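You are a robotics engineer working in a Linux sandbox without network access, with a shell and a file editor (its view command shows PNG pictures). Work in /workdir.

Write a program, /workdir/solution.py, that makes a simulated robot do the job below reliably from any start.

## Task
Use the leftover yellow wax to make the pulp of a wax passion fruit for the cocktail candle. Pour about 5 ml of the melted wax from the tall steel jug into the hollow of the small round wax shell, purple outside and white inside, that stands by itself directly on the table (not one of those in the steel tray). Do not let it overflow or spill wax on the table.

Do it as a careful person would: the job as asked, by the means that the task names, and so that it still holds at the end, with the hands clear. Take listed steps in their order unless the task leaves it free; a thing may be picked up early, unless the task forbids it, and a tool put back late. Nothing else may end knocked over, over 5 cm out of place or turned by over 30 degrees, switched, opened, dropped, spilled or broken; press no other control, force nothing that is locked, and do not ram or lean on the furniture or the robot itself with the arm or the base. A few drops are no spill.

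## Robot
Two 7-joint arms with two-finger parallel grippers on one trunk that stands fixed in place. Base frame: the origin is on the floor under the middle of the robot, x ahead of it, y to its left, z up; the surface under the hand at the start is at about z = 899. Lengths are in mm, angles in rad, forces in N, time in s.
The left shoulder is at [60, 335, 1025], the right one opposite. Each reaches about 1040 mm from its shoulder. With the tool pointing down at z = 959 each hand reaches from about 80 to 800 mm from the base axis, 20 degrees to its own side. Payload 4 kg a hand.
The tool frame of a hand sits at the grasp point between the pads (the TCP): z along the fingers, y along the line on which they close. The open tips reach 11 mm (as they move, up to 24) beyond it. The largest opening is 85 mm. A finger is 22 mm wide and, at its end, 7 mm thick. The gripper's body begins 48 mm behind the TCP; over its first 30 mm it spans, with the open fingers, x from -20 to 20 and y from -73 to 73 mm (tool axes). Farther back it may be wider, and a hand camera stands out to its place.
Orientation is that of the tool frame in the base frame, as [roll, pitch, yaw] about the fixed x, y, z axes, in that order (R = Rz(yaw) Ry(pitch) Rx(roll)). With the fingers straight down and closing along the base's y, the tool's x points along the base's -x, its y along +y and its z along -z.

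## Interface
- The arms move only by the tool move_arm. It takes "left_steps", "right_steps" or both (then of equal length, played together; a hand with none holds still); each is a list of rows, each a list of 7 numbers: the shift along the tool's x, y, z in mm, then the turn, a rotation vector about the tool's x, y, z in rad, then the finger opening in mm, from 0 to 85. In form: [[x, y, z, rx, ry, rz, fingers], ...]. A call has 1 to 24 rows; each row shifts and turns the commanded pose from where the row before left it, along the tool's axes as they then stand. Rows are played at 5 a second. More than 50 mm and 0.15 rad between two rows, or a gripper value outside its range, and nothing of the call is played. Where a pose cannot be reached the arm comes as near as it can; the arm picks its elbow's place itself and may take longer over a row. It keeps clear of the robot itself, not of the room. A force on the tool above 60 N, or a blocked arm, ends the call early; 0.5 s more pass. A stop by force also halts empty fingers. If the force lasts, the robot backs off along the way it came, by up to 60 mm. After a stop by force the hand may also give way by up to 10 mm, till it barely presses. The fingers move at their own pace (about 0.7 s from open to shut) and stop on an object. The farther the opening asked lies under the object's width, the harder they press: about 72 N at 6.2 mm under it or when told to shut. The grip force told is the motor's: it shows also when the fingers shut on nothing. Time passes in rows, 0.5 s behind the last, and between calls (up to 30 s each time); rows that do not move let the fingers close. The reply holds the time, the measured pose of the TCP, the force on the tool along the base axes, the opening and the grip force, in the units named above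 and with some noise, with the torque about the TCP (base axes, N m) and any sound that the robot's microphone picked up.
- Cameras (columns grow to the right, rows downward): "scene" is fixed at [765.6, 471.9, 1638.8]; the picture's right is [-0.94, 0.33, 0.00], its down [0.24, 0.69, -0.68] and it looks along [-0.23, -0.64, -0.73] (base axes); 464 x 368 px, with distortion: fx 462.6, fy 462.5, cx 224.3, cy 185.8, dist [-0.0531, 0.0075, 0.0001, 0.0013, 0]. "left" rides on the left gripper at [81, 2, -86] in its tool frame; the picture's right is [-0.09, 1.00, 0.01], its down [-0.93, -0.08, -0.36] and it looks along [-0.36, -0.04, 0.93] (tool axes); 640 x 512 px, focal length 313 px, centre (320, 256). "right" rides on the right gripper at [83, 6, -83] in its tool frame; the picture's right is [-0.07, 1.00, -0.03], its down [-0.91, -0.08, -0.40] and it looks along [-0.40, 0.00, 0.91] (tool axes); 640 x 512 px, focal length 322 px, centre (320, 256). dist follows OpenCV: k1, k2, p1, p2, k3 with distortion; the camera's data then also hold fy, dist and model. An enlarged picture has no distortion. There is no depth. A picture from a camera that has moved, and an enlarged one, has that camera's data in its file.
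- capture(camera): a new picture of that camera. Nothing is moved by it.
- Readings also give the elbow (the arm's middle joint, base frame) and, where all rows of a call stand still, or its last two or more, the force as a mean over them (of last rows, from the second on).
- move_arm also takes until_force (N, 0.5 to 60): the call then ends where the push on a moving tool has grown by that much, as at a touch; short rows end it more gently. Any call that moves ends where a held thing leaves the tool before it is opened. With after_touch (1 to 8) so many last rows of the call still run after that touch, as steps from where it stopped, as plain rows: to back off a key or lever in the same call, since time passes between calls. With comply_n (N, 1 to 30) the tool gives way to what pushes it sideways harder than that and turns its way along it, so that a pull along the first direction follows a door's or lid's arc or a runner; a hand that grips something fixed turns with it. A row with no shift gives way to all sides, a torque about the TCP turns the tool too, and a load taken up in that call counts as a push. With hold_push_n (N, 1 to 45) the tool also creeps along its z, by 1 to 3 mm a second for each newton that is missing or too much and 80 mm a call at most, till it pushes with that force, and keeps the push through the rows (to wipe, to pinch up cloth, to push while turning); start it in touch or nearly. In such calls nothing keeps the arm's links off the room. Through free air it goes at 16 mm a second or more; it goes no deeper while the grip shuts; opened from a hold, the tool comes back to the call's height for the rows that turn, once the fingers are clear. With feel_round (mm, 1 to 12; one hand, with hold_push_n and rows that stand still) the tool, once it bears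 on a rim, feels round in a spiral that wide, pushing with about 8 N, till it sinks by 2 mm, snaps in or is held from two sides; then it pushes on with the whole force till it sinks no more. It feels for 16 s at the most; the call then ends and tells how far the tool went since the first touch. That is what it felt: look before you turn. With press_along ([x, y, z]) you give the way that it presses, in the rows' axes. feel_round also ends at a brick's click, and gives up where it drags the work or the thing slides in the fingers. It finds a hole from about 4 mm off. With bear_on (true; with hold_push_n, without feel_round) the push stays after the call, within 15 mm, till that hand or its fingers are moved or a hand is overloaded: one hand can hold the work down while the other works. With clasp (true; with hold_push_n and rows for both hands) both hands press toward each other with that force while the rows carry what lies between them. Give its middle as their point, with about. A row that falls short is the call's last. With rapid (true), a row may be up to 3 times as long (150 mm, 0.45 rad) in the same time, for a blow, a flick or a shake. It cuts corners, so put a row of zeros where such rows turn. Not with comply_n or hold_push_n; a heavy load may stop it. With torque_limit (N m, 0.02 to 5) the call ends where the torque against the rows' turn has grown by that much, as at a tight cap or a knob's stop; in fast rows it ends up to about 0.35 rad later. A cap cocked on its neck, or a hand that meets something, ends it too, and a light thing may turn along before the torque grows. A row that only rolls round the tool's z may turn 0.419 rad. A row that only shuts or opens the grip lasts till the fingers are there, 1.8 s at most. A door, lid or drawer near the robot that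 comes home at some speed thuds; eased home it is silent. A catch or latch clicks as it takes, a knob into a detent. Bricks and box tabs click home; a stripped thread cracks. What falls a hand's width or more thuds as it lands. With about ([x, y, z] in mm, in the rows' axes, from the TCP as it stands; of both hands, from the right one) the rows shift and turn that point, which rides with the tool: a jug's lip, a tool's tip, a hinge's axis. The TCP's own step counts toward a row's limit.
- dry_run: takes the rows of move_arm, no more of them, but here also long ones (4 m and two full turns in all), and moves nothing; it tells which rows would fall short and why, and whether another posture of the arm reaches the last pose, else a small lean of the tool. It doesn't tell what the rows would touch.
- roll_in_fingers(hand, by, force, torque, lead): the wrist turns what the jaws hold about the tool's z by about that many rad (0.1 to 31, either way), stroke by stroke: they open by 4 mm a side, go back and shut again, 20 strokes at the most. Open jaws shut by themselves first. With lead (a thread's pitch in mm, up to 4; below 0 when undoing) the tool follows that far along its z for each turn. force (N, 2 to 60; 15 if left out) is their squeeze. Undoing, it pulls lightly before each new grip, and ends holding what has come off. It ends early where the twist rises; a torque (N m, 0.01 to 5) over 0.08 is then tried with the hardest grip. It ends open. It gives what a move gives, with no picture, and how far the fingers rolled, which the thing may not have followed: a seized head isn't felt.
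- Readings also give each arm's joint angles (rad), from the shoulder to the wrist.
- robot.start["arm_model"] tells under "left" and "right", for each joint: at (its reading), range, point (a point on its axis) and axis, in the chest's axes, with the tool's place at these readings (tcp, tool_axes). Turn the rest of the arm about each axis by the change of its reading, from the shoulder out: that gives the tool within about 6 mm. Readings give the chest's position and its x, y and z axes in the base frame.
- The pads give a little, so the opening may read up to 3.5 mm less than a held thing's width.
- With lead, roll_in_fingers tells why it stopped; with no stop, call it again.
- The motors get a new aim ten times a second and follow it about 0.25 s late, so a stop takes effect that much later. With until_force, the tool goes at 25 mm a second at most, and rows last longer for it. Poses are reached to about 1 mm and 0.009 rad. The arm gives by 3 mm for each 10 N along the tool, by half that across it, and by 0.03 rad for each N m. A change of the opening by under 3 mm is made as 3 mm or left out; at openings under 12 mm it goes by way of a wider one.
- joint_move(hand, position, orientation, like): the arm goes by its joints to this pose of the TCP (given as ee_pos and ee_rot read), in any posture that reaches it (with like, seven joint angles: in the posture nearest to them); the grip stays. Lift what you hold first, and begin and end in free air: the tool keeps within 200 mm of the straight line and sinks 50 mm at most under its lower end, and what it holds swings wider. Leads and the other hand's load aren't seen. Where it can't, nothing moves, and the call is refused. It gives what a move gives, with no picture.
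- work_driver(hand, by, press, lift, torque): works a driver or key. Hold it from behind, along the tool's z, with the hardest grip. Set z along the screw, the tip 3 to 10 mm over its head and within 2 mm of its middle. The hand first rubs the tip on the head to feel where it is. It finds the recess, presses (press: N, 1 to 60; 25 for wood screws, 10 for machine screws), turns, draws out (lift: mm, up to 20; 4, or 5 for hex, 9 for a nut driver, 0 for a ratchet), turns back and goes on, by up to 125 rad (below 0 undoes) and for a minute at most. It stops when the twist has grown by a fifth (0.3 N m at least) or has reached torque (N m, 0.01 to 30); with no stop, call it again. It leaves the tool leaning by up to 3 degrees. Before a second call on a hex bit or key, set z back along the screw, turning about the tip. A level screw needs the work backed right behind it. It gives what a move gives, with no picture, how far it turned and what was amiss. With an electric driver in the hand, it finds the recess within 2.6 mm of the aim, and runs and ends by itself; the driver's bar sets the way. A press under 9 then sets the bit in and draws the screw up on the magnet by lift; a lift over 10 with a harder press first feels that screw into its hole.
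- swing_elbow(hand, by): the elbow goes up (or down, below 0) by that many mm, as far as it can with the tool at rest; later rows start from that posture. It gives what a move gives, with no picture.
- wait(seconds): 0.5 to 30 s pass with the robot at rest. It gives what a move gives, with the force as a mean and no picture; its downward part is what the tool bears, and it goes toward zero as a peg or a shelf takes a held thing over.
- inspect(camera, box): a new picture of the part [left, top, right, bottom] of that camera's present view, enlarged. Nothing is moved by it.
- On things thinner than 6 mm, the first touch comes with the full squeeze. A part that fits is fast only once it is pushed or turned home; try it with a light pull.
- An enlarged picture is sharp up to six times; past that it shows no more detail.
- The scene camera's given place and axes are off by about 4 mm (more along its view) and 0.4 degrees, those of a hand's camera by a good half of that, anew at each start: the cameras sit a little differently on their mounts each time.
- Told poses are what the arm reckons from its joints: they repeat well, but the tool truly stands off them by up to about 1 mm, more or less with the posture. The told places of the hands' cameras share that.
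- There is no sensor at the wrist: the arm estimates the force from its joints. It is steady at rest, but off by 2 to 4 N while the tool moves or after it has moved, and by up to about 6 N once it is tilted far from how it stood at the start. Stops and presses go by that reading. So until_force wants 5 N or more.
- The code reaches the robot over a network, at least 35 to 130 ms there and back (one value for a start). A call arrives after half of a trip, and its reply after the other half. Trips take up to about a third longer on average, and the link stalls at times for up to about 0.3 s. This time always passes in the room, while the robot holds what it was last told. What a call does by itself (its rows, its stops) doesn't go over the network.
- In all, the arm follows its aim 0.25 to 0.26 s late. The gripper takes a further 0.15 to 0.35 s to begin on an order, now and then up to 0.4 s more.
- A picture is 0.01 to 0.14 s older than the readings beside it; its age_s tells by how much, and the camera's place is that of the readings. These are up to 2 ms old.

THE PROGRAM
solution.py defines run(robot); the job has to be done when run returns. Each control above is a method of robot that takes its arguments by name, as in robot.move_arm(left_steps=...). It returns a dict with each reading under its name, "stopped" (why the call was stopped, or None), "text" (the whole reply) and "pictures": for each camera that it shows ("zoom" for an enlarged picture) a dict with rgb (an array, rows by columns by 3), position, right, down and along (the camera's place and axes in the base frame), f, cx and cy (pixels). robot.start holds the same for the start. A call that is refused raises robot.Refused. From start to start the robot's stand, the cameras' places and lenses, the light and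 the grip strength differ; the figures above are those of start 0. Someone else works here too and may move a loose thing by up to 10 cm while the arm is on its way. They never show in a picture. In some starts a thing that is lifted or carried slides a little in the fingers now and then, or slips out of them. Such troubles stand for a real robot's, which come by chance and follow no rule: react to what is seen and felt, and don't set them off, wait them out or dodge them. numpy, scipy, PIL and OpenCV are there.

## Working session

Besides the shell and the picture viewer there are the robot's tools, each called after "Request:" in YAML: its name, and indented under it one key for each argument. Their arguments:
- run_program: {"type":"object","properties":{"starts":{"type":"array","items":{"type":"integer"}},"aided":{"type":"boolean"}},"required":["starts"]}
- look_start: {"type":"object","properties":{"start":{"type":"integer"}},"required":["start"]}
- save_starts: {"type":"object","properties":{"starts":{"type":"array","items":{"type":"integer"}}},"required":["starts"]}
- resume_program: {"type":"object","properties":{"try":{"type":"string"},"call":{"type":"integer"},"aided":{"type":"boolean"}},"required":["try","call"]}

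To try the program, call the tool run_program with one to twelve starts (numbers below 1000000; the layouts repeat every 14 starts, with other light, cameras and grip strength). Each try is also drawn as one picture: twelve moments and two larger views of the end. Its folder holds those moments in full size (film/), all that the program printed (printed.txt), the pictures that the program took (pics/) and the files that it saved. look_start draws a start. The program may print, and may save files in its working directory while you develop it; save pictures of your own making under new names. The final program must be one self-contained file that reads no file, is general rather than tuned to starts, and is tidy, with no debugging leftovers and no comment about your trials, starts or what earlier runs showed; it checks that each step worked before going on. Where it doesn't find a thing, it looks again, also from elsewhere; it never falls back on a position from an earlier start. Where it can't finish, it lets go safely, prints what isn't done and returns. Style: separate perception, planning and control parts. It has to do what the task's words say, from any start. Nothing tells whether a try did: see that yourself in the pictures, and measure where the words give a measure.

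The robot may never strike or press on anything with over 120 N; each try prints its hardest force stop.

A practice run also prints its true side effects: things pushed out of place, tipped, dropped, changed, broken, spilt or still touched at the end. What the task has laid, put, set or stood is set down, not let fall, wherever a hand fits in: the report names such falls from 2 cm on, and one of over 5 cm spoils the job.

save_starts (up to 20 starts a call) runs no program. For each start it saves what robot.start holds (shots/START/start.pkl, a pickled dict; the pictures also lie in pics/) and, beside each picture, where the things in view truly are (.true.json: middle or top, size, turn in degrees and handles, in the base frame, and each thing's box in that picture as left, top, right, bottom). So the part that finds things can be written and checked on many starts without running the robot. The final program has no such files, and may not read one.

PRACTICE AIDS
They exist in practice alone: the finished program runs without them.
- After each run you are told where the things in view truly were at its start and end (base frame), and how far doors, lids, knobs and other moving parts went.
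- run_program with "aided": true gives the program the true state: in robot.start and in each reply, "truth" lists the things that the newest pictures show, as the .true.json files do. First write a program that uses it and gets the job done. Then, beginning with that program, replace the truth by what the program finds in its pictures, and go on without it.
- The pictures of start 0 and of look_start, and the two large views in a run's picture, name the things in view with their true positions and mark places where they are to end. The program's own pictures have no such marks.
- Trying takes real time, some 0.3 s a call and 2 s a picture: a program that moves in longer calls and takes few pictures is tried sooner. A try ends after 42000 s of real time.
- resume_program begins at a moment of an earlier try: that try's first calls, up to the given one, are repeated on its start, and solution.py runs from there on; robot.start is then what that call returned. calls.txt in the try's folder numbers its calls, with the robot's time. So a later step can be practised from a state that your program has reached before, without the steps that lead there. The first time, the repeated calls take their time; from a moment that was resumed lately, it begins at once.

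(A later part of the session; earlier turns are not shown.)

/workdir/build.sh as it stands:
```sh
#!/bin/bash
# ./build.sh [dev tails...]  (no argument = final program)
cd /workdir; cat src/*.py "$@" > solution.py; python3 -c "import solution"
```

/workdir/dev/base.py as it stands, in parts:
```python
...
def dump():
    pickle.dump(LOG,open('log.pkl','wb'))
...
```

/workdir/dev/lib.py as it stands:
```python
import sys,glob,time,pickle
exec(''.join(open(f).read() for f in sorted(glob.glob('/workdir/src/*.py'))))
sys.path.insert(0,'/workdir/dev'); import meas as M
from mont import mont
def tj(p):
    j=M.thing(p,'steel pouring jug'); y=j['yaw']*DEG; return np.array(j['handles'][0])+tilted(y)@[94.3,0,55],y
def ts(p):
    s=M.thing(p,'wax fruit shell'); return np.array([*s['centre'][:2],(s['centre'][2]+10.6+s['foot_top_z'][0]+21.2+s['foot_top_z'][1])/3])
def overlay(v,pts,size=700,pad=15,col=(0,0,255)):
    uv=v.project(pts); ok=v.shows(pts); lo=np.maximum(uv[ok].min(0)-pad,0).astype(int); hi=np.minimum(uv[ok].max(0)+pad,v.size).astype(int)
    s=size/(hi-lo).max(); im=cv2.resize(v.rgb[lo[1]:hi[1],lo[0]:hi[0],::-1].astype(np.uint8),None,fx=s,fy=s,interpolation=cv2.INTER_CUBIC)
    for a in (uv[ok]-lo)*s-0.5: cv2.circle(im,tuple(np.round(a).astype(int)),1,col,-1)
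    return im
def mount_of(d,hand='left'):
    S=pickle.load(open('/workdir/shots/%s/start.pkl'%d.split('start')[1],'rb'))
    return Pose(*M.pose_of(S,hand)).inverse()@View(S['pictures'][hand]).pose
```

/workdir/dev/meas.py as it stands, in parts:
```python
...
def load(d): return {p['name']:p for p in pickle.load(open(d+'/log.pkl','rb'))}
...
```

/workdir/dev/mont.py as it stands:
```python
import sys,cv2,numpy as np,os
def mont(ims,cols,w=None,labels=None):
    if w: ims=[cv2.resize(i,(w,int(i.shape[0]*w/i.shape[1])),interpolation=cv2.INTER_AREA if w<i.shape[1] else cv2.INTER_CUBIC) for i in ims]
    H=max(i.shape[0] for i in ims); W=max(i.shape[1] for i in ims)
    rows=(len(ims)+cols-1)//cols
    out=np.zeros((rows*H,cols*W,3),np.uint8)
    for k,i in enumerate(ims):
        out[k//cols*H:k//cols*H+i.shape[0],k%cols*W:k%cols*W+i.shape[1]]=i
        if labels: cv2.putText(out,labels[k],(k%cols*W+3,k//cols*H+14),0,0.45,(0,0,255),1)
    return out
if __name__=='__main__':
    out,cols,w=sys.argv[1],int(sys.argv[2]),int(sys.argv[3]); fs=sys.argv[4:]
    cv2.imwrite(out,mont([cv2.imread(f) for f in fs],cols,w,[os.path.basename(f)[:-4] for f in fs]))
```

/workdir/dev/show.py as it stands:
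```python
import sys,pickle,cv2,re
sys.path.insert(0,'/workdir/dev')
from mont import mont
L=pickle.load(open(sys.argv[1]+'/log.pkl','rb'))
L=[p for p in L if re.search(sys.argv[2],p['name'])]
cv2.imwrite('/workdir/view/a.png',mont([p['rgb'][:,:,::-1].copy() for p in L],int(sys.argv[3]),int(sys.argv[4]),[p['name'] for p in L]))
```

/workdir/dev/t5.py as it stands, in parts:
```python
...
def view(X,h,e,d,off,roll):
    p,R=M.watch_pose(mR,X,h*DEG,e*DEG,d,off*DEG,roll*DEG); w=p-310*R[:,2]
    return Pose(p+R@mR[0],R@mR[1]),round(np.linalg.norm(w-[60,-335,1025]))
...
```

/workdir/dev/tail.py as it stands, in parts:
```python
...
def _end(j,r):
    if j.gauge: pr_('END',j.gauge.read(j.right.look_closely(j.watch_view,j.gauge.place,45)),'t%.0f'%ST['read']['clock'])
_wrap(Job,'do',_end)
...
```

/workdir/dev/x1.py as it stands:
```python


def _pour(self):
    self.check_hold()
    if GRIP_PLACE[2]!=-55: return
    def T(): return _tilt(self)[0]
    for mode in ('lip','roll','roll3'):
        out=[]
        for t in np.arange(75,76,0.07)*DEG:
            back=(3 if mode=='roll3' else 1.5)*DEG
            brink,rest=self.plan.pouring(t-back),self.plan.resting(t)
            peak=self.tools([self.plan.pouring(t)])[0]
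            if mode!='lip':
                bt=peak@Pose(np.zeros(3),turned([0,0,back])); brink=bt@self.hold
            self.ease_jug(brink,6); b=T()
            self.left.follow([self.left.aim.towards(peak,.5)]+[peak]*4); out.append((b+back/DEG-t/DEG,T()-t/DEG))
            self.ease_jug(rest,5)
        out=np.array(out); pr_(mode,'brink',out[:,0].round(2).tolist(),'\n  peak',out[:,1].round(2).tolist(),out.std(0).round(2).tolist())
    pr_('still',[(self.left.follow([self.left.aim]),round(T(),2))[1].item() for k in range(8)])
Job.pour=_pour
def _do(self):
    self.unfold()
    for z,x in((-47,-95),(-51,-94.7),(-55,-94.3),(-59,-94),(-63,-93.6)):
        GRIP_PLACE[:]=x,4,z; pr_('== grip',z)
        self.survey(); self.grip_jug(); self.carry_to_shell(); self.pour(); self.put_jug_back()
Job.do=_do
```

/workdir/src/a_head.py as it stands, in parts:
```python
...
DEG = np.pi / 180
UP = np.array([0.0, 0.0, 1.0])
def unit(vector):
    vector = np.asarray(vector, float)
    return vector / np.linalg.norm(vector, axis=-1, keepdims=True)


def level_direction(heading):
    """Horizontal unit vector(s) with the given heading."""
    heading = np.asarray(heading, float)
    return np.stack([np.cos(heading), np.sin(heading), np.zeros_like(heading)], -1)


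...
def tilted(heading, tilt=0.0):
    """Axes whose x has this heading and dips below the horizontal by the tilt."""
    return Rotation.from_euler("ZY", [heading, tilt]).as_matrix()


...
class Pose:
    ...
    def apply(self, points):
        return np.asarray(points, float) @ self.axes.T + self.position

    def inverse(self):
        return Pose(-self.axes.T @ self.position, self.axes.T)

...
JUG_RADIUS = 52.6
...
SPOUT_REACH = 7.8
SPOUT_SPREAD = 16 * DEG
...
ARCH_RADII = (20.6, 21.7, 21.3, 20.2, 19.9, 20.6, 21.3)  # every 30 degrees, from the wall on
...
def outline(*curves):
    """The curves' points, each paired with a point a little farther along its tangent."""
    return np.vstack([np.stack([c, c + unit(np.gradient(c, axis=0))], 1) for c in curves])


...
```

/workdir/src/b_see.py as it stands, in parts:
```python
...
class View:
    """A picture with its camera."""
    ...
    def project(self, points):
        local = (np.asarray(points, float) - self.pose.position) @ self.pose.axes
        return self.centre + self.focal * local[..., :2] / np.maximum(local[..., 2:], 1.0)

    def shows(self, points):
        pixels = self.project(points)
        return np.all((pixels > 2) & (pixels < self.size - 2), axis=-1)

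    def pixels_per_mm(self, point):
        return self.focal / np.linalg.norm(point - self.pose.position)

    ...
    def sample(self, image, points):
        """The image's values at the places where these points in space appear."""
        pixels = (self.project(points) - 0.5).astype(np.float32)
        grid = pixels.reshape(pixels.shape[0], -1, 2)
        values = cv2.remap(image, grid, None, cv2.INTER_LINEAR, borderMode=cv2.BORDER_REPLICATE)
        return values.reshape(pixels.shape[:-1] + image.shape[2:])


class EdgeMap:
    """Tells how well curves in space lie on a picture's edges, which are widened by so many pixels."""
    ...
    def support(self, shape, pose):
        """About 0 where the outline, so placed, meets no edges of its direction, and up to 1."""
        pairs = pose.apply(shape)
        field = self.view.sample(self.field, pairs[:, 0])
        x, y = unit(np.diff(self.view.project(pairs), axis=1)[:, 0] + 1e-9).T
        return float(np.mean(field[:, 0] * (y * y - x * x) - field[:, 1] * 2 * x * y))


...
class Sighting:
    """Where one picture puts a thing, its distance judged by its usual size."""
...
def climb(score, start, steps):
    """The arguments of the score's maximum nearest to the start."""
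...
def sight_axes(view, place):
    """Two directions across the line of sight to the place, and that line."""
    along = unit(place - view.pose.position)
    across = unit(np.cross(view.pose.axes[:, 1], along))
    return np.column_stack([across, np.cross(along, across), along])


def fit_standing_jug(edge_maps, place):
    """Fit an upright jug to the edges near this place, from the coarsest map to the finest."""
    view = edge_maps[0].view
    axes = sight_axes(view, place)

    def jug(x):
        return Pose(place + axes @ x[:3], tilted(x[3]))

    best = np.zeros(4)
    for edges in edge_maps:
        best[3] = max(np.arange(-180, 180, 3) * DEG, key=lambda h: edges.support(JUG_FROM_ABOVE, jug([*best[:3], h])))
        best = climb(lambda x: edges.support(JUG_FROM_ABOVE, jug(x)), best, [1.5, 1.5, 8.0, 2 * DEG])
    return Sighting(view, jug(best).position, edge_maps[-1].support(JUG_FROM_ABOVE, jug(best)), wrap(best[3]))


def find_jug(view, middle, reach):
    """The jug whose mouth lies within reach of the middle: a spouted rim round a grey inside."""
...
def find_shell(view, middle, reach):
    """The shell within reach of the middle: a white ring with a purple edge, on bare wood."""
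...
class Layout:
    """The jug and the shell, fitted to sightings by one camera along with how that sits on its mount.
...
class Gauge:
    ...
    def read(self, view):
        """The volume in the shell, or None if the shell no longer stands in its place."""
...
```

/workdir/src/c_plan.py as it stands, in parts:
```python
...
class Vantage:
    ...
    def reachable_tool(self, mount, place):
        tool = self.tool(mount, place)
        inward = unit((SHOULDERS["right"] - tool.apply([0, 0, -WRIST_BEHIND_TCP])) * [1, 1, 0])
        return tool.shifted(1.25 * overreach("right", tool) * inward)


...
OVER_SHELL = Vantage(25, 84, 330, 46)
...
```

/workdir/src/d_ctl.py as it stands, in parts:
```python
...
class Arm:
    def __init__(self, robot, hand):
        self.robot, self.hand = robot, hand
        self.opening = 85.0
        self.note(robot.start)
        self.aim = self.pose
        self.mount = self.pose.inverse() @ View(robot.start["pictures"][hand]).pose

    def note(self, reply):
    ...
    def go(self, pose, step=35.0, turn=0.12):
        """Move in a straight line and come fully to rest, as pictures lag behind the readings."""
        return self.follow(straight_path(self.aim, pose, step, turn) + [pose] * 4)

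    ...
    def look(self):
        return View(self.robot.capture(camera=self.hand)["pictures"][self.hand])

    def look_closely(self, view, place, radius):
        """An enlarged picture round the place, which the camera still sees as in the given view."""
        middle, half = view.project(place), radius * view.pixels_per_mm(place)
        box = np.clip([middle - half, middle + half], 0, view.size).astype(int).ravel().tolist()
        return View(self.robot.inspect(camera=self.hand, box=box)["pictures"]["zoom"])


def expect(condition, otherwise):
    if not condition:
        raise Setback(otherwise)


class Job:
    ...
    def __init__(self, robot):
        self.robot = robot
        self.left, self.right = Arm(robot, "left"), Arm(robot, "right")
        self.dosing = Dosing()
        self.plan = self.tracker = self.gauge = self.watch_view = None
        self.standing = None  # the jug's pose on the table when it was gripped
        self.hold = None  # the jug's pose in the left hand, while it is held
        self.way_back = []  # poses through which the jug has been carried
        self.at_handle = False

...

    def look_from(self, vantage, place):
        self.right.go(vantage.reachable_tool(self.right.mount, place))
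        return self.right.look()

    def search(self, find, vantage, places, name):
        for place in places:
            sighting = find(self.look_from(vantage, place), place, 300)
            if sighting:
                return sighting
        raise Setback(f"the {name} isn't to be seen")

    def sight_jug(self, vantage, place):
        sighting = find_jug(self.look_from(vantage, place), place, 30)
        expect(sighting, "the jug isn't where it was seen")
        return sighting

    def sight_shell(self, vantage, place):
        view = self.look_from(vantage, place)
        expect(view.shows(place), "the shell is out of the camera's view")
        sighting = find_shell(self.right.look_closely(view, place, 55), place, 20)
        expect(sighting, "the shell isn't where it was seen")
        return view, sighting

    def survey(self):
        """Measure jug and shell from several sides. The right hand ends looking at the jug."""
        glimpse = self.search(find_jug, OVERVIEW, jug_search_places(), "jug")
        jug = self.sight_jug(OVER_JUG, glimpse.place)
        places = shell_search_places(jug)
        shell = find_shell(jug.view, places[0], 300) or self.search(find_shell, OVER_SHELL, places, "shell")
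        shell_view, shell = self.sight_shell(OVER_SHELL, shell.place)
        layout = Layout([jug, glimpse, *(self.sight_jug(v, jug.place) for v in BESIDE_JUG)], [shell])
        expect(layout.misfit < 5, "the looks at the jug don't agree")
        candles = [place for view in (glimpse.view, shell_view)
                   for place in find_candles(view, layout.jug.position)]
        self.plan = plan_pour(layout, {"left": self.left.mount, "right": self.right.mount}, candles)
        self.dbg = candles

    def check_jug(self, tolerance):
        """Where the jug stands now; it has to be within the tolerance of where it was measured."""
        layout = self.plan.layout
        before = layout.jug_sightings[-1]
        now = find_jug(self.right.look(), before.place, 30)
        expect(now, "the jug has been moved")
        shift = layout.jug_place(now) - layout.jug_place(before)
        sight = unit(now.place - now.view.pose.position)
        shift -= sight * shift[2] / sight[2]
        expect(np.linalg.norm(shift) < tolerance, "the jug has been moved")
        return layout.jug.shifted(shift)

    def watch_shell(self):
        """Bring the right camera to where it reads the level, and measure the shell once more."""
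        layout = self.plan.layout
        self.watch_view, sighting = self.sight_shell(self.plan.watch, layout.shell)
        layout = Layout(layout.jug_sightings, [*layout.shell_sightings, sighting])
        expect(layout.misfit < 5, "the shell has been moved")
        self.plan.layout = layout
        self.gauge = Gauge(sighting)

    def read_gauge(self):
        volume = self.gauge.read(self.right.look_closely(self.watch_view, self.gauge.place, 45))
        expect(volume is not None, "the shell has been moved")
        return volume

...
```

View /workdir/view/a.png

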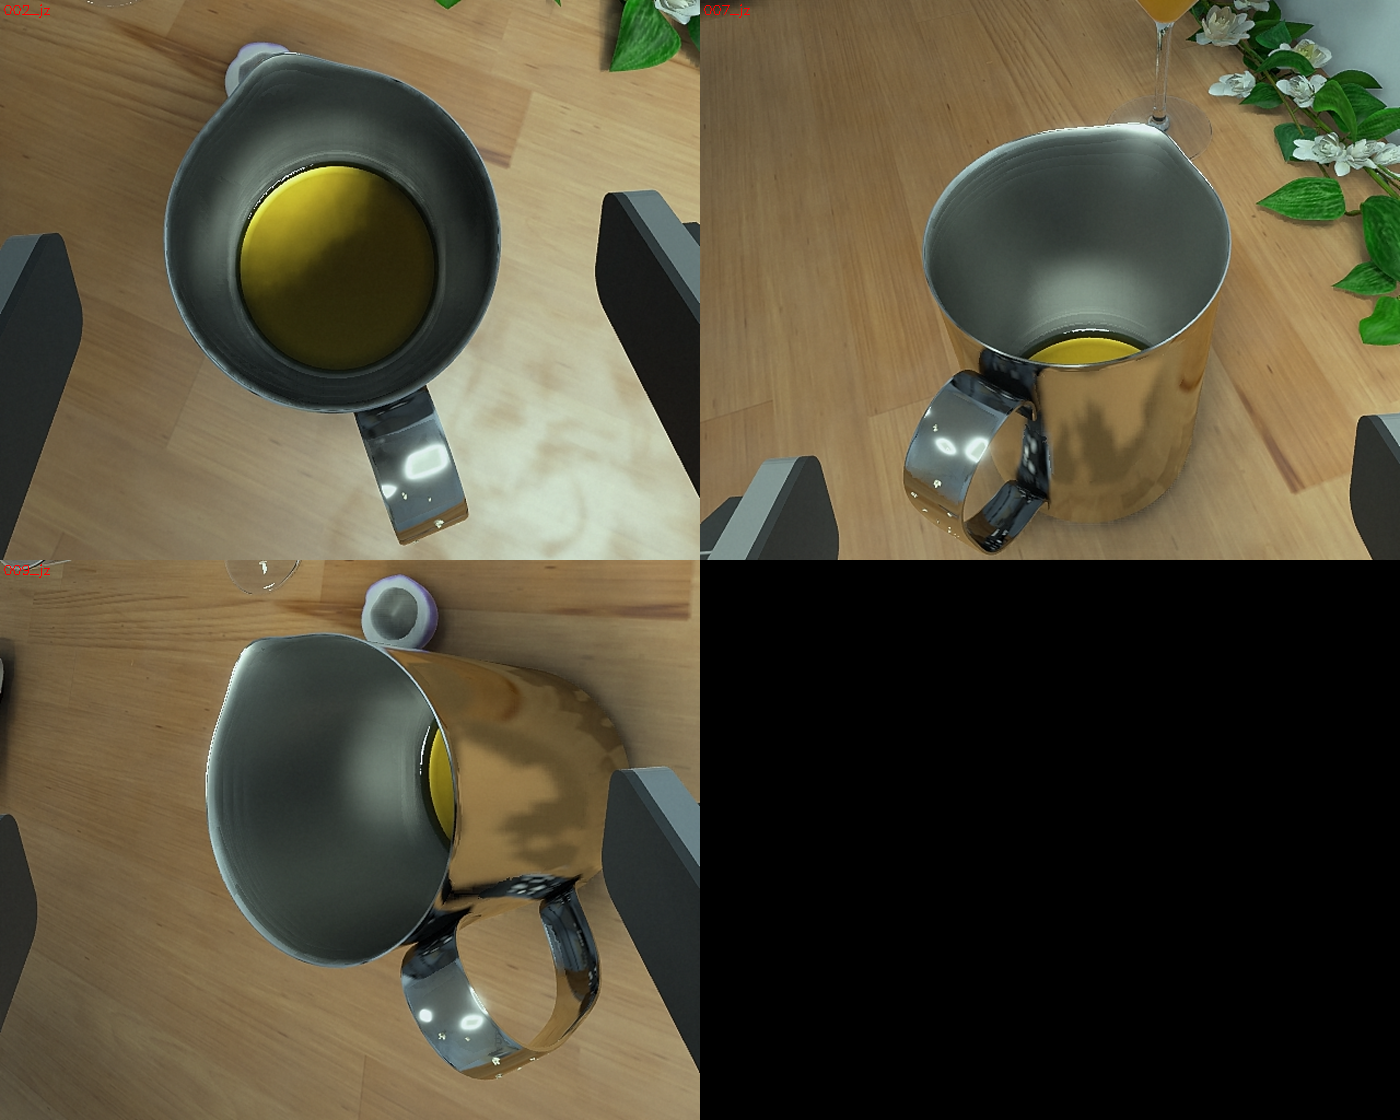

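```bash
cd /workdir && cat > dev/t10.py <<'E'
exec(open('/workdir/dev/lib.py').read())
ims=[]
for d in sys.argv[1:]:
    L=M.load(d)
    for k,p in L.items():
        if k[4:]!='jz': continue
        v=View(p); O,y=tj(p); f=find_jug(v,O,30)
        a=np.arange(-180,180,0.25)*DEG
        r=JUG_RADIUS+SPOUT_REACH*np.exp(-(a/SPOUT_SPREAD)**2)
        pts=level_direction(a)[None]*(r[None,:]+np.arange(6,-8,-0.125)[:,None])[...,None]
        im=v.sample(v.rgb,Pose(f.place,tilted(f.heading)).apply(pts))[...,::-1].astype(np.uint8).copy()
        im[48,::12]=(0,0,255)
        ims.append(im)
cv2.imwrite('view/a.png',np.vstack(ims))
E
python3 dev/t10.py runs/015_start34 runs/015_start30 runs/015_start37
```

```text
(no output)
```

View /workdir/view/a.png

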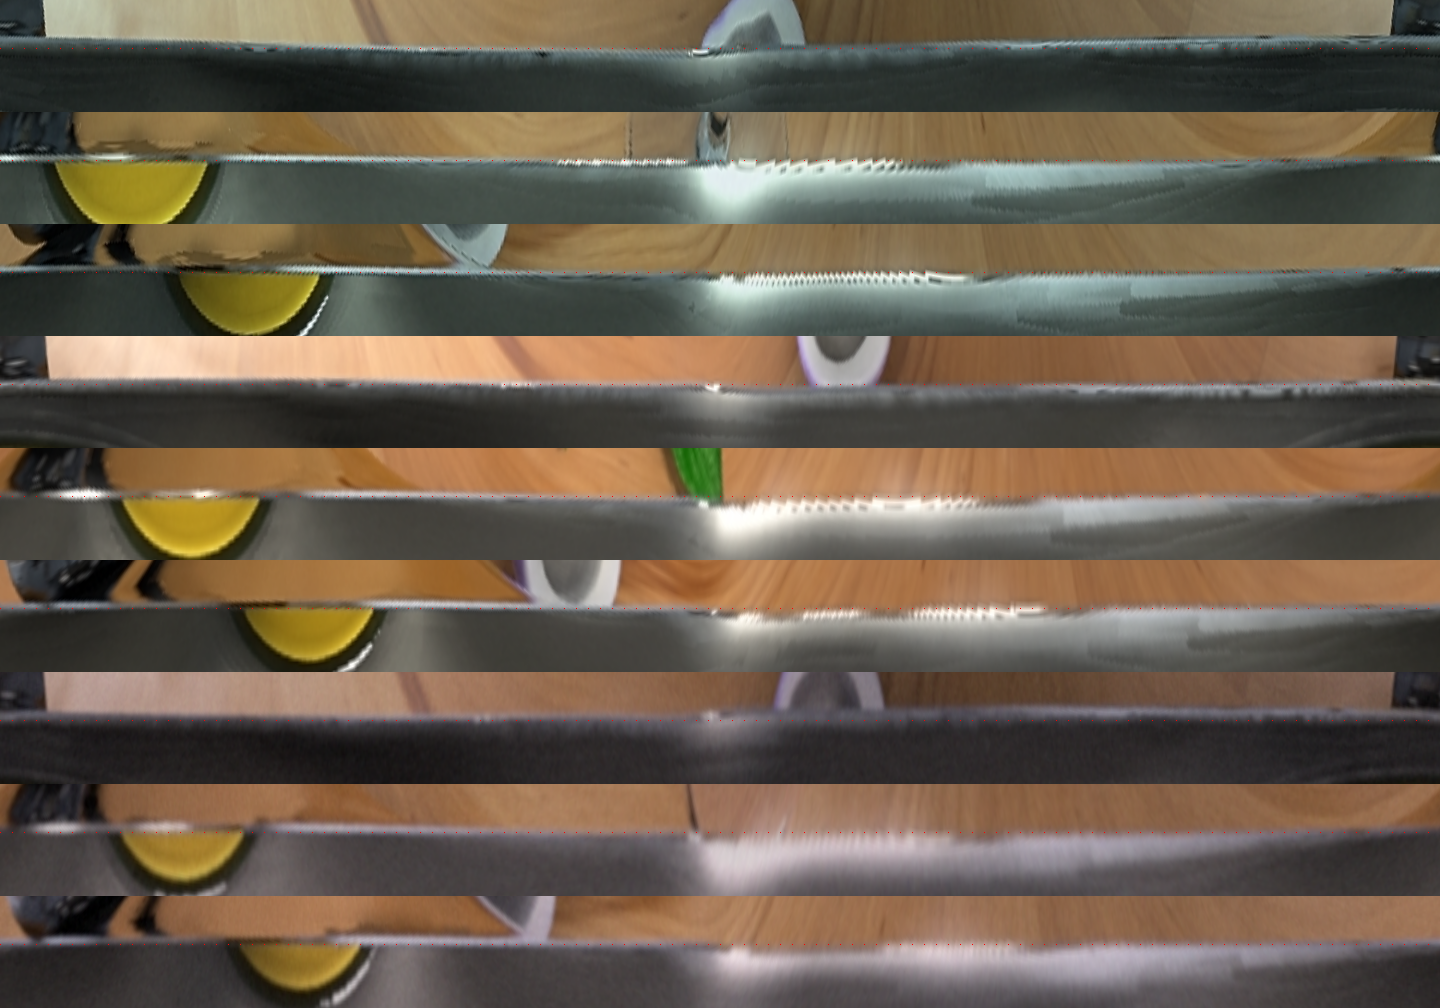

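```bash
cd /workdir && cat > dev/t11.py <<'E'
exec(open('/workdir/dev/lib.py').read())
np.set_printoptions(suppress=True,precision=2,linewidth=200)
D=[]
for d in sorted(glob.glob('runs/015_*')):
    L=M.load(d)
    for k,p in L.items():
        if k[4:]!='jz': continue
        v=View(p); O,y=tj(p); f=find_jug(v,O,30)
        D.append([EdgeMap(v,0.4*v.pixels_per_mm(O)),f.place,f.heading,sight_axes(v,O)])
def shape(q):
    a=np.arange(-180,180,3)*DEG
    r=JUG_RADIUS+q[0]*np.exp(-(a/(q[1]*DEG))**2)
    rim=level_direction(a)*r[:,None]+(q[2]*np.exp(-(a/(q[1]*DEG))**2))[:,None]*UP
    deg=np.arange(50,155,4); radii=np.interp(deg,np.arange(0,181,30),ARCH_RADII)+q[3]
    x,z,_=(level_direction(deg*DEG)*radii[:,None]).T
    st=[np.array([q[4],q[7],q[5]])+np.column_stack([x,np.full_like(x,s*q[6]),z]) for s in(1,-1)]
    return outline(rim),outline(*st)
q=np.array([7.8,16,0,0,-73,-34,11.7,0.])
for it in range(3):
    rim,st=shape(q); al=np.vstack([rim,st])
    for e in D:
        x=climb(lambda x:e[0].support(rim,Pose(e[1]+e[3]@x[:3],tilted(e[2]))),[0,0,0],[.5,.5,2]); e[1]=e[1]+e[3]@x
        e[2]=climb(lambda x:e[0].support(al,Pose(e[1],tilted(x[0]))),[e[2]],[DEG/2])[0]
    def sc(q,i):
        s=shape(q)[i]; return np.mean([e[0].support(s,Pose(e[1],tilted(e[2]))) for e in D])
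    print(sc(q,0),sc(q,1))
    q[:3]=climb(lambda x:sc(np.r_[x,q[3:]],0),q[:3],[.3,1,.3])
    q[3:]=climb(lambda x:sc(np.r_[q[:3],x],1),q[3:],[.5,.5,.5,.3,.3])
    print(q,sc(q,0),sc(q,1))
E
python3 dev/t11.py; python3 -c "
import pickle
L=pickle.load(open('runs/015_start30/log.pkl','rb'))
print([a for a in L[2]['truth'] if 'jug' in a['name'] or 'shell' in a['name']] if isinstance(L[2]['truth'],list) else L[2]['truth'])" | cut -c1-900
```

```text
0.6622655454995542 0.49940107995890975
[  8.06  15.92  -0.58  -0.68 -71.38 -32.71  11.75  -0.01] 0.662785414759027 0.5671374599270469
0.6629209930866137 0.5687246321918638
[  8.13  15.85  -0.68  -0.71 -71.38 -32.72  11.74  -0.  ] 0.6629371123053583 0.5687903761494041
0.6629783135381567 0.5688011769733929
[  8.13  15.85  -0.68  -0.73 -71.37 -32.71  11.74  -0.01] 0.6629783135381567 0.5688532069125224
[{'name': 'steel pouring jug', 'centre': [708.0, -60.0, 969.0], 'size': [148.0, 104.0, 155.0], 'yaw': 22.0, 'tilt': 0, 'foot_top_z': [892.0, 1047.0], 'handles': [[642.0, -87.0, 992.0]]}, {'name': 'wax fruit shell', 'centre': [808.0, 38.0, 902.0], 'size': [43.0, 43.0, 21.0], 'yaw': -106.0, 'tilt': 0, 'foot_top_z': [892.0, 913.0]}]
```

```bash
cd /workdir && cat > dev/t12.py <<'E'
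exec(open('/workdir/dev/lib.py').read())
np.set_printoptions(suppress=True,precision=1,linewidth=200)
def shape(q):
    a=np.arange(-180,180,3)*DEG
    r=JUG_RADIUS+q[0]*np.exp(-(a/(q[1]*DEG))**2)
    rim=level_direction(a)*r[:,None]+(q[2]*np.exp(-(a/(q[1]*DEG))**2))[:,None]*UP
    deg=np.arange(50,155,4); radii=np.interp(deg,np.arange(0,181,30),ARCH_RADII)+q[3]
    x,z,_=(level_direction(deg*DEG)*radii[:,None]).T
    st=[np.array([q[4],q[7],q[5]])+np.column_stack([x,np.full_like(x,s*q[6]),z]) for s in(1,-1)]
    return outline(rim,*st)
JUG_FROM_ABOVE=shape([8.1,15.9,-0.6,-0.7,-71.4,-32.7,11.75,0])
R={}
for d in sorted(glob.glob('runs/015_*')):
    L=M.load(d); js=[]; ss=[]
    for k,p in L.items():
        v=View(p)
        if k[4:]=='jz' or k=='000_search':
            O,y=tj(p); js.append(find_jug(v,O,30))
        if k[4:]=='sight_shell' and p['cam']=='zoom':
            S=ts(p); ss.append(find_shell(v,S,20))
    for s in js+ss: s.view.rgb=None
    R[d]=([(s.view.pose.position,s.view.pose.axes,s.place,s.heading) for s in js],[(s.view.pose.position,s.view.pose.axes,s.place,0) for s in ss],O,y,S)
    print(d[-2:],*[sight_axes(s.view,O).T@(s.place-O) for s in js],np.array([(s.heading-y)/DEG for s in js]),[round(s.quality,2) for s in js])
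pickle.dump(R,open('dev/R.pkl','wb'))
E
python3 dev/t12.py
```

```text
30 [-0.6  1.7 -6.7] [-1.3  1.1  1.1] [-2.4  0.7 -2.5] [-0.8  2.  -1.6] [-0.2  0.1  0.1  0.4] [0.61, 0.6, 0.65, 0.63]
31 [  1.5   1.  -11.7] [ 2.   1.4 -0.6] [ 1.4  0.1 -4.7] [ 2.5  1.8 -1.9] [1.1 0.5 0.7 0.9] [0.58, 0.58, 0.61, 0.61]
32 [-1.2  0.3 -0.4] [-1.7  0.6  2.3] [-1.8  1.2 -1.2] [-1.4  1.2 -0.1] [0.5 0.3 0.3 0.4] [0.6, 0.57, 0.65, 0.64]
33 [-0.4  3.6 -2.9] [-0.3  1.4  4.7] [-2.6  1.9  0.8] [0.3 1.5 1.2] [-0.3  0.1  0.3  0.7] [0.62, 0.6, 0.64, 0.64]
34 [ 0.1 -1.8  6.2] [-0.5 -2.4 -1.6] [-0.  -2.1 -5. ] [-2.  -1.6 -5.4] [-0.1 -0.7 31.3 -0.2] [0.62, 0.61, 0.47, 0.62]
35 [-2.9  3.7  0.6] [-2.7  2.9  6.2] [-3.   2.9  2.5] [-2.   3.8  4.4] [0.6 0.6 0.6 0.7] [0.6, 0.58, 0.63, 0.63]
36 [-2.4  0.7 -3.1] [-2.2 -0.5  5.4] [-3.1 -0.1  1.3] [-2.1  0.2  2.2] [0.3 0.2 0.7 0.6] [0.63, 0.59, 0.63, 0.62]
37 [ 1.2 -1.  -3.7] [ 2.3 -0.5  6. ] [ 0.6 -0.7  0. ] [ 1.9 -0.2  1.3] [-0.1 -0.6 -0.   0.1] [0.57, 0.58, 0.59, 0.58]
38 [ 2.7 -1.2  0.5] [ 3.1 -1.3  4.8] [1.8 1.3 2.7] [ 3.  -1.   1.7] [-0.5 -0.3 -0.1 -0.3] [0.57, 0.63, 0.6, 0.62]
39 [-1.4  0.1 -2.1] [-1.3 -0.3  4.7] [-2.   0.8  1.1] [-1.2  0.5  2.5] [-0.3 -0.4 -0.2 -0.1] [0.63, 0.6, 0.61, 0.6]
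40 [ 0.2  2.1 -4.2] [0.7 2.4 0.1] [-0.1  1.9 -4.2] [ 0.1  3.3 -2.8] [ 0.2 -0.1  0.1  0.1] [0.56, 0.6, 0.63, 0.62]
41 [-0.6  1.7  0.8] [-0.   1.7  2.4] [-1.6  1.1  0.7] [0.  1.7 1.3] [ 0.5 -0.   0.1  0.2] [0.57, 0.62, 0.62, 0.6]
```

```bash
cd /workdir && cat > dev/t13.py <<'E'
exec(open('/workdir/dev/lib.py').read())
np.set_printoptions(suppress=True,precision=2,linewidth=200)
R=pickle.load(open('dev/R.pkl','rb'))
n=len(R)
for extra in (0,1):
  rows=[];vals=[]
  N=9*n+3+3+1+4+3
  for i,(d,(js,ss,O,y,S)) in enumerate(R.items()):
    for k,(c,A,pl,h) in enumerate(js+ss):
        isj=k<4; T=O if isj else S
        E=np.zeros((3,N)); ray=pl-c
        E[:,9*i:9*i+3]=A; E[:,9*i+3:9*i+6]=np.cross(A.T,ray).T
        E[:,9*n+3:9*n+6]=np.eye(3)
        if isj: E[:,9*i+6:9*i+9]=np.eye(3); E[:,9*n:9*n+3]=tilted(y); E[:,9*n+6]=ray/100; E[:,9*n+7+k]=unit(ray)
        al=unit(ray); ac=unit(np.cross(A[:,1],al)); W=np.array([ac,np.cross(al,ac),al])/np.array([[.5],[.5],[(4 if k==0 else 1) if isj else 500]])
        rows.append(W@E); vals.append(W@(pl-T))
  pri=np.r_[np.tile([2.3,2.3,3.8,.003,.003,.003,.5,.5,.3],n),[10]*6,10,[10,10 if extra else .01,.01,.01],1,1,1]
  A=np.vstack(rows+[np.diag(1/pri)]); b=np.concatenate(vals+[np.zeros(N)])
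  x=np.linalg.lstsq(A,b,rcond=None)[0]
  print('jugframe',x[9*n:9*n+3],'world',x[9*n+3:9*n+6],'scale%',x[9*n+6],'range',x[9*n+7:9*n+11],'rms',np.std((A@x-b)[:-N]))
  print((A@x-b)[:-N].reshape(n,6,3).mean(0).T); print(x[:9*n].reshape(n,9).std(0)*[1,1,1,57,57,57,1,1,1])
E
python3 dev/t13.py
```

```text
jugframe [-1.32  0.94  0.88] world [ 0.96 -1.1  -0.99] scale% 0.4815218463897455 range [-3.51  0.   -0.   -0.  ] rms 0.880137154111554
[[ 0.22  0.01 -0.12  0.04 -0.03 -0.02]
 [-0.12  0.72  0.3  -0.74  0.31 -0.3 ]
 [ 0.01 -1.83  1.22  0.55  0.    0.  ]]
[1.33 1.25 2.23 0.1  0.06 0.11 0.38 0.26 0.08]
jugframe [-1.15  0.97  0.7 ] world [ 0.56 -0.6  -0.61] scale% -0.29746550057260857 range [-1.35  3.   -0.    0.  ] rms 0.6894168824362035
[[ 0.14 -0.17  0.1   0.   -0.03 -0.01]
 [ 0.07  0.66 -0.22 -0.48  0.22 -0.22]
 [ 0.   -0.    0.37 -0.32  0.    0.  ]]
[1.33 1.23 2.23 0.1  0.06 0.11 0.38 0.26 0.08]
```

```bash
cd /workdir && python3 - <<'E'
s=open('src/b_see.py').read()
s=s.replace('''        best[3] = max(np.arange(-180, 180, 3) * DEG, key=lambda h: edges.support(JUG_FROM_ABOVE, jug([*best[:3], h])))
''','''        best[3] = max(best[3] + np.arange(0, 360, 2) * DEG,
                      key=lambda heading: edges.support(JUG_FROM_ABOVE, jug([*best[:3], heading])))
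''')
open('src/b_see.py','w').write(s)
s=open('dev/lib.py').read().replace('[94.3,0,55]','[93.3,0,55]'); open('dev/lib.py','w').write(s)
s=open('dev/tail.py').read().replace('94.3','93.3'); open('dev/tail.py','w').write(s)
E
python3 dev/t12.py | sed -n 5p
cat > dev/t14.py <<'E'
exec(open('/workdir/dev/lib.py').read())
np.set_printoptions(suppress=True,precision=1,linewidth=200)
R=pickle.load(open('dev/R.pkl','rb'))
from types import SimpleNamespace as NS
def mk(a,f=1): return Sighting(NS(pose=Pose(a[0],a[1])),a[0]+(a[2]-a[0])*f,1,a[3])
for name,sel,f,sz in (('all',[1,0,2,3],1,.015),('noglimpse',[1,2,3],1,.015),('corr',[1,2,3],.988,.015),('corr',[1,2,3],.988,.005),('two',[1,3],.988,.015)):
    out=[]; Layout.SPREADS[6]=sz
    for d,(js,ss,O,y,S) in R.items():
        l=Layout([mk(js[k],f if k==1 else 1) for k in sel],[mk(a) for a in ss])
        out.append(np.r_[tilted(y).T@(l.jug.position-O),tilted(y).T@(l.shell-S),tilted(y).T@(l.jug.position-O-l.shell+S),l.misfit,l.size*100-100])
    out=np.array(out); print(name,sz,'\n',out.mean(0),'\n',out.std(0),out[:,9].max().round(1))
E
python3 dev/t14.py
```

```text
34 [-0.4 -2.6  6.4] [-0.9 -3.3 -1.5] [ 0.4 -2.7 -4.7] [-2.4 -2.4 -5.1] [-0.2 -0.7 -0.3 -0.2] [0.62, 0.61, 0.63, 0.62]
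all 0.015 
 [-0.2  0.2  0.1 -0.3 -0.8 -0.6  0.1  1.   0.7  1.8  0.3] 
 [0.8 0.9 0.5 1.1 0.8 0.6 0.6 0.6 0.5 0.7 0.4] 3.1
noglimpse 0.015 
 [-0.2  0.1  0.  -0.2 -0.9 -0.4  0.   1.   0.4  1.4  0.1] 
 [0.8 0.8 0.8 1.  0.7 0.4 0.6 0.7 0.6 0.5 0.3] 2.6
corr 0.015 
 [-0.1  0.1  0.1  0.1 -0.9 -0.5 -0.2  1.   0.6  0.9  0.3] 
 [0.8 0.8 0.8 1.  0.7 0.4 0.6 0.7 0.6 0.2 0.3] 1.2
corr 0.005 
 [-0.   0.1 -0.1  0.2 -1.  -0.4 -0.2  1.1  0.4  0.9  0.1] 
 [0.8 0.8 0.7 1.1 0.8 0.5 0.6 0.7 0.4 0.2 0.1] 1.2
two 0.015 
 [ 0.4  0.9  0.4  0.5 -0.   0.1 -0.1  0.9  0.4  0.6  0.1] 
 [1.5 1.1 0.8 1.7 0.8 0.5 0.6 0.8 0.6 0.2 0.3] 1.0
```

```bash
cd /workdir && python3 - <<'E'
s=open('src/d_ctl.py').read()
s=s.replace('''        sighting = find_jug(self.look_from(vantage, place), place, 30)
        expect(sighting, "the jug isn't where it was seen")
''','''        self.right.go(vantage.reachable_tool(self.right.mount, place))
        sighting = find_jug(self.right.look_closely(place, 105), place, 30)
        expect(sighting, "the jug isn't where it was seen")
''')
s=s.replace('''        view = self.look_from(vantage, place)
        expect(view.shows(place), "the shell is out of the camera's view")
        sighting = find_shell(self.right.look_closely(view, place, 55), place, 20)
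        expect(sighting, "the shell isn't where it was seen")
        return view, sighting
''','''        self.right.go(vantage.reachable_tool(self.right.mount, place))
        sighting = find_shell(self.right.look_closely(place, 55), place, 20)
        expect(sighting, "the shell isn't where it was seen")
        return sighting
''')
s=s.replace('''    def look_from(self, vantage, place):
        self.right.go(vantage.reachable_tool(self.right.mount, place))
        return self.right.look()

''','')
s=s.replace('''            sighting = find(self.look_from(vantage, place), place, 300)
''','''            self.right.go(vantage.reachable_tool(self.right.mount, place))
            sighting = find(self.right.look(), place, 300)
''')
s=s.replace('''        shell_view, shell = self.sight_shell(OVER_SHELL, shell.place)
        layout = Layout([jug, glimpse, *(''','''        shell = self.sight_shell(OVER_SHELL, shell.place)
        shell_view = self.right.look()
        layout = Layout([jug, *(''')
s=s.replace("find_jug(self.right.look(), before.place, 30)","find_jug(self.right.look_closely(before.place, 105), before.place, 30)")
s=s.replace("self.watch_view, sighting = self.sight_shell","sighting = self.sight_shell")
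s=s.replace("self.right.look_closely(self.watch_view, self.gauge.place, 45)","self.right.look_closely(self.gauge.place, 45)")
s=s.replace("self.gauge = self.watch_view = None","self.gauge = None")
s=s.replace('''        self.mount = self.pose.inverse() @ View(robot.start["pictures"][hand]).pose
''','''        self.lens = View(robot.start["pictures"][hand])
        self.mount = self.pose.inverse() @ self.lens.pose
''')
s=s.replace('''    def look_closely(self, view, place, radius):
        """An enlarged picture round the place, which the camera still sees as in the given view."""
        middle, half = view.project(place), radius * view.pixels_per_mm(place)
        box = np.clip([middle - half, middle + half], 0, view.size).astype(int).ravel().tolist()
''','''    def look_closely(self, place, radius):
        """An enlarged picture of what lies within the radius of the place."""
        self.lens.pose = self.pose @ self.mount
        expect(self.lens.shows(place), "the camera couldn't be turned to its target")
        middle, half = self.lens.project(place), radius * self.lens.pixels_per_mm(place)
        box = np.clip([middle - half, middle + half], 0, self.lens.size).astype(int).ravel().tolist()
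''')
open('src/d_ctl.py','w').write(s)
s=open('dev/tail.py').read().replace('j.watch_view,',''); open('dev/tail.py','w').write(s)
s=open('dev/x1.py').read()
s+='''
_ch=Job.check_hold
def _ch2(self):
    r=_ch(self)
    def lz(): self.left.look_closely((self.left.pose@self.hold).apply([-25,0,-15]),75)
    lz(); return r
Job.check_hold=_ch2
'''
open('dev/x1.py','w').write(s)
E
./build.sh dev/tail.py dev/x1.py
```

```text
(no output)
```

Request:
run_program:
  starts: [20]
  aided: true

```text
start 20: the program ran to its end; ended at 593 s after 352 calls; force stops 0; side effects: none; picture: runs/016_start20/film.png
truly, at the start (base frame, mm): steel pouring jug middle [725.0, -168.0, 968.0], turned 38.0 degrees; wax fruit shell middle [818.0, -89.0, 901.0], turned -78.0 degrees; waxy teaspoon middle [574.0, -309.0, 897.0], turned -53.0 degrees
truly, at the end (base frame, mm): steel pouring jug middle [712.0, -175.0, 968.0], turned 41.0 degrees; wax fruit shell middle [818.0, -89.0, 901.0], turned -78.0 degrees; waxy teaspoon middle [574.0, -309.0, 897.0], turned -53.0 degrees; garland stem middle [944.0, -268.0, 916.0], turned to 0.1 degrees (shut 0.0, open 70.0); garland stem middle [939.0, -349.0, 921.0], turned to 0.0 degrees (shut 0.0, open 70.0); garland stem middle [953.0, -196.0, 922.0], turned to 0.0 degrees (shut 0.0, open 70.0); cardboard wick holder middle [874.0, 31.0, 1057.0], turned -48.0 degrees; garland stem middle [924.0, -416.0, 916.0], turned to 0.6 degrees (shut 0.0, open 70.0); cocktail glass candle middle [873.0, 29.0, 993.0], turned -48.0 degrees; silk flower garland middle [947.0, -118.0, 916.0], turned -94.0 degrees; kitchen scale middle [690.0, 411.0, 899.0], turned -95.0 degrees; garland stem middle [930.0, -505.0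, 923.0], turned to 0.0 degrees (shut 0.0, open 70.0); garland stem middle [961.0, -38.0, 920.0], turned to 0.0 degrees (shut 0.0, open 70.0); garland stem middle [927.0, -584.0, 916.0], turned to -0.0 degrees (shut 0.0, open 70.0)
truly, parts that move: kitchen scale tare button slides from 0 (shut) to 2 (open) mm: -0 at the start, -0 to -0 on the way, -0 at the end; garland stem turns from 0 (shut) to 70 (open) degrees: 0 at the start, 0 to 0 on the way, 0 at the end; garland stem turns from 0 (shut) to 70 (open) degrees: 0.1 at the start, 0.1 to 0.1 on the way, 0.1 at the end; garland stem turns from 0 (shut) to 70 (open) degrees: 0 at the start, 0 to 0 on the way, 0 at the end; garland stem turns from 0 (shut) to 70 (open) degrees: 0 at the start, 0 to 0 on the way, 0 at the end; garland stem turns from 0 (shut) to 70 (open) degrees: 0.4 at the start, 0.4 to 0.4 on the way, 0.4 at the end; garland stem turns from 0 (shut) to 70 (open) degrees: 0.6 at the start, 0.6 to 0.6 on the way, 0.6 at the end; garland stem turns from 0 (shut) to 70 (open) degrees: 0 at the start, 0 to 0 on the way, 0 at the end
Poured about 0.0 ml of wax into the shell and put the jug back.
```

```bash
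cd /workdir && grep -v '^layout\|qR' runs/016_start20/res.txt | cut -c1-200; python3 dev/show.py runs/016_start20 '^0(1[0-9])_(lz|check_hold)' 2 700
```

```text
== grip -47
  ERR jug [-0.4 -3.2  2.4] 0.2 shell [-0.4 -2.3  2.4]
check_jug [ 0.1 -0.   0. ]
check_jug [0.1 0.  0. ]
check_jug [-2.4 -0.8  0. ]
hold None [-92.7   2.9 -46.3] [-0.5 -0.8 -0.3] d [-6.24, -5.53, 0.4, -0.06, 0.51, 0.81] 0.56 w 2.8 true [-1.1 -1.1 -1.9]
hold True [-92.6   3.  -46.2] [-0.6 -0.3 -0.3] d [-0.01, -0.02, 0.12, 0.07, 0.13, -0.56] 0.57 w 2.8 true [-0.6 -1.  -1.7]
hold True [-92.7   2.5 -46.5] [-0.  -1.3 -0.4] d [0.2, 0.04, -0.51, -0.16, -0.6, 1.04] 0.57 w 2.8 true [-0.6 -1.1 -1.4]
hold True [-92.6   2.8 -46.3] [-0.6 -0.2 -0.4] d [-0.15, -0.01, 0.28, 0.05, 0.54, -1.09] 0.57 w 2.8 true [-0.7 -1.8 -1.6]
hold False [-92.6   2.8 -46.3] [-0.6 -0.2 -0.4] d [-0.07, -0.12, 0.26, 0.04, 0.15, -0.06] 0.57 w 2.8 true [-0.8 -1.1 -1.6]
== grip -51
  ERR jug [-0.6 -1.6  1.3] 0.3 shell [-0.1 -1.7  0.4]
check_jug [-0.  0.  0.]
check_jug [-0.1  0.   0. ]
check_jug [-1.7 -0.8  0. ]
hold None [-93.5   3.9 -49.4] [-0.  -0.3 -0.2] d [-4.87, -4.58, 0.33, -0.21, 0.14, 0.66] 0.56 w 3.2 true [ 0.8 -1.2 -0.6]
hold True [-93.5   3.7 -49.5] [-0.1  1.  -0.2] d [0.16, -0.11, -0.12, 0.0, 0.05, -1.35] 0.56 w 3.2 true [-0.6 -0.9 -1.1]
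hold True [-93.6   3.4 -49.7] [ 0.3  0.1 -0.1] d [0.18, -0.06, -0.27, 0.14, -0.36, 0.91] 0.55 w 3.2 true [-0.7  0.3 -0.8]
hold True [-93.6   4.  -49.4] [-0.1  1.  -0.2] d [-0.29, -0.04, 0.49, -0.05, 0.35, -0.87] 0.55 w 3.2 true [-0.2 -0.3 -1.1]
hold False [-93.6   4.  -49.4] [-0.1  1.  -0.2] d [0.02, -0.01, 0.11, -0.07, 0.08, -0.11] 0.58 w 3.2 true [ 0.1 -1.1 -1.3]
== grip -55
  ERR jug [-0.9 -1.8  1.7] 1.1 shell [-0.2 -2.7  2. ]
check_jug [-0.1  0.1  0. ]
check_jug [-0.1 -0.   0. ]
check_jug [-1.3 -0.6  0. ]
hold None [-92.2   3.2 -53.5] [-0.3  0.2 -0.3] d [-4.85, -5.51, -0.16, -0.24, 0.49, 0.41] 0.57 w 3.2 true [-0.1 -1.3 -2.1]
hold True [-92.2   2.5 -53.6] [-0.   2.7 -0.3] d [0.3, -0.14, -0.67, -0.04, -0.3, -2.5] 0.53 w 3.2 true [-0.4 -1.5 -0.7]
hold True [-92.5   2.9 -53.7] [ 0.2  1.8 -0.5] d [-0.01, -0.32, 0.34, -0.21, -0.2, 0.85] 0.54 w 2.8 true [-0.7 -1.3 -1.1]
lip brink [-0.17, 0.04, 0.03, -0.1, -0.17, -0.01, -0.02, -0.15, -0.11, -0.12, -0.07, 0.14, 0.19, 0.46, 0.05] 
  peak [-0.07, -0.14, 0.02, 0.01, -0.06, -0.02, 0.08, 0.24, -0.23, -0.01, 0.14, -0.04, -0.05, 0.11, -0.08] [0.16, 0.11]
roll brink [0.11, -0.02, 0.2, 0.13, 0.06, 0.28, 0.43, 0.37, 0.29, 0.22, 0.44, 0.37, 0.42, 0.23, 0.27] 
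  peak [-0.07, 0.14, 0.36, 0.35, 0.45, 0.21, 0.19, 0.41, 0.17, 0.21, 0.2, 0.25, 0.46, 0.22, 0.38] [0.14, 0.14]
roll3 brink [0.23, 0.22, 0.61, 0.43, 0.64, 0.51, 0.44, 0.66, 0.59, 0.46, 0.51, 0.72, 0.82, 0.52, 0.68] 
  peak [0.33, 0.43, 0.65, 0.52, 0.45, 0.61, 0.71, 0.47, 0.51, 0.61, 0.72, 0.64, 0.92, 0.62, 0.55] [0.16, 0.14]
still [70.63, 70.63, 70.63, 70.63, 70.63, 70.63, 70.63, 70.63]
hold True [-92.3   2.7 -53.4] [-0.   2.7 -0.4] d [-0.17, 0.17, -0.2, 0.1, 0.21, -0.85] 0.52 w 3.2 true [-0.1 -1.6 -1.4]
hold False [-92.3   2.7 -53.4] [-0.   2.7 -0.4] d [0.03, -0.05, 0.06, 0.01, -0.03, -0.04] 0.53 w 3.2 true [-0.2 -1.1 -1.1]
== grip -59
  ERR jug [-1.2 -3.1  2.3] 0.5 shell [-0.9 -2.6  2.8]
check_jug [-0.1  0.   0. ]
check_jug [-0.1  0.   0. ]
check_jug [-1.3 -0.7  0. ]
hold None [-91.8   2.9 -57.5] [-0.5  0.1 -0.1] d [-5.59, -6.2, 0.57, -0.24, 0.55, 0.41] 0.55 w 3.2 true [-0.7 -1.9 -1.4]
hold True [-91.3   1.8 -57.4] [-0.2  5.9 -0.1] d [0.5, 0.0, -1.01, 0.04, -0.29, -5.83] 0.49 w 3.2 true [-0.7 -2.3 -0.8]
hold True [-91.5   1.1 -58. ] [ 0.3  3.1 -0.3] d [0.33, -0.07, -0.68, -0.29, -0.47, 2.78] 0.5 w 2.8 true [-1.6 -2.6 -0.7]
hold True [-91.2   1.1 -57.6] [ 0.1  5.8 -0.3] d [-0.13, 0.14, -0.0, 0.09, 0.13, -2.63] 0.49 w 3.2 true [-0.9 -2.2 -0.1]
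hold True [-91.2   1.6 -57.7] [-0.1  6.1 -0.3] d [0.09, -0.02, 0.44, -0.01, 0.23, -0.35] 0.52 w 3.2 true [-1.6 -2.2 -1.2]
== grip -63
  ERR jug [-0.9 -3.5  2.2] 0.4 shell [-0.5 -2.4  2.9]
check_jug [-0.   0.1  0. ]
check_jug [-0.1  0.1  0. ]
check_jug [-1.3 -0.7  0. ]
hold None [-91.7   3.1 -62.6] [-0.3  0.8  0.1] d [-4.55, -5.92, 0.4, -0.24, 0.41, 0.11] 0.53 w 3.7 true [-1.1 -2.3 -1.5]
hold True [-91.4   2.4 -62.2] [0.1 5.9 0.2] d [0.12, -0.03, -0.65, 0.1, -0.39, -5.16] 0.45 w 2.8 true [-0.5 -1.8 -1.1]
hold True [-91.3   1.3 -62.7] [0.6 5.  0. ] d [0.46, 0.12, -1.03, -0.17, -0.41, 0.96] 0.47 w 2.8 true [-1.  -1.7 -0.4]
hold True [-91.3   1.9 -62.3] [0.3 6.1 0.1] d [-0.29, -0.11, 0.58, 0.09, 0.25, -1.1] 0.46 w 2.8 true [-0.4 -2.1 -0.6]
hold False [-91.3   1.9 -62.3] [0.3 6.1 0.1] d [0.07, 0.13, -0.3, -0.01, 0.03, -0.05] 0.48 w 2.8 true [-0.4 -1.9 -0.6]
```

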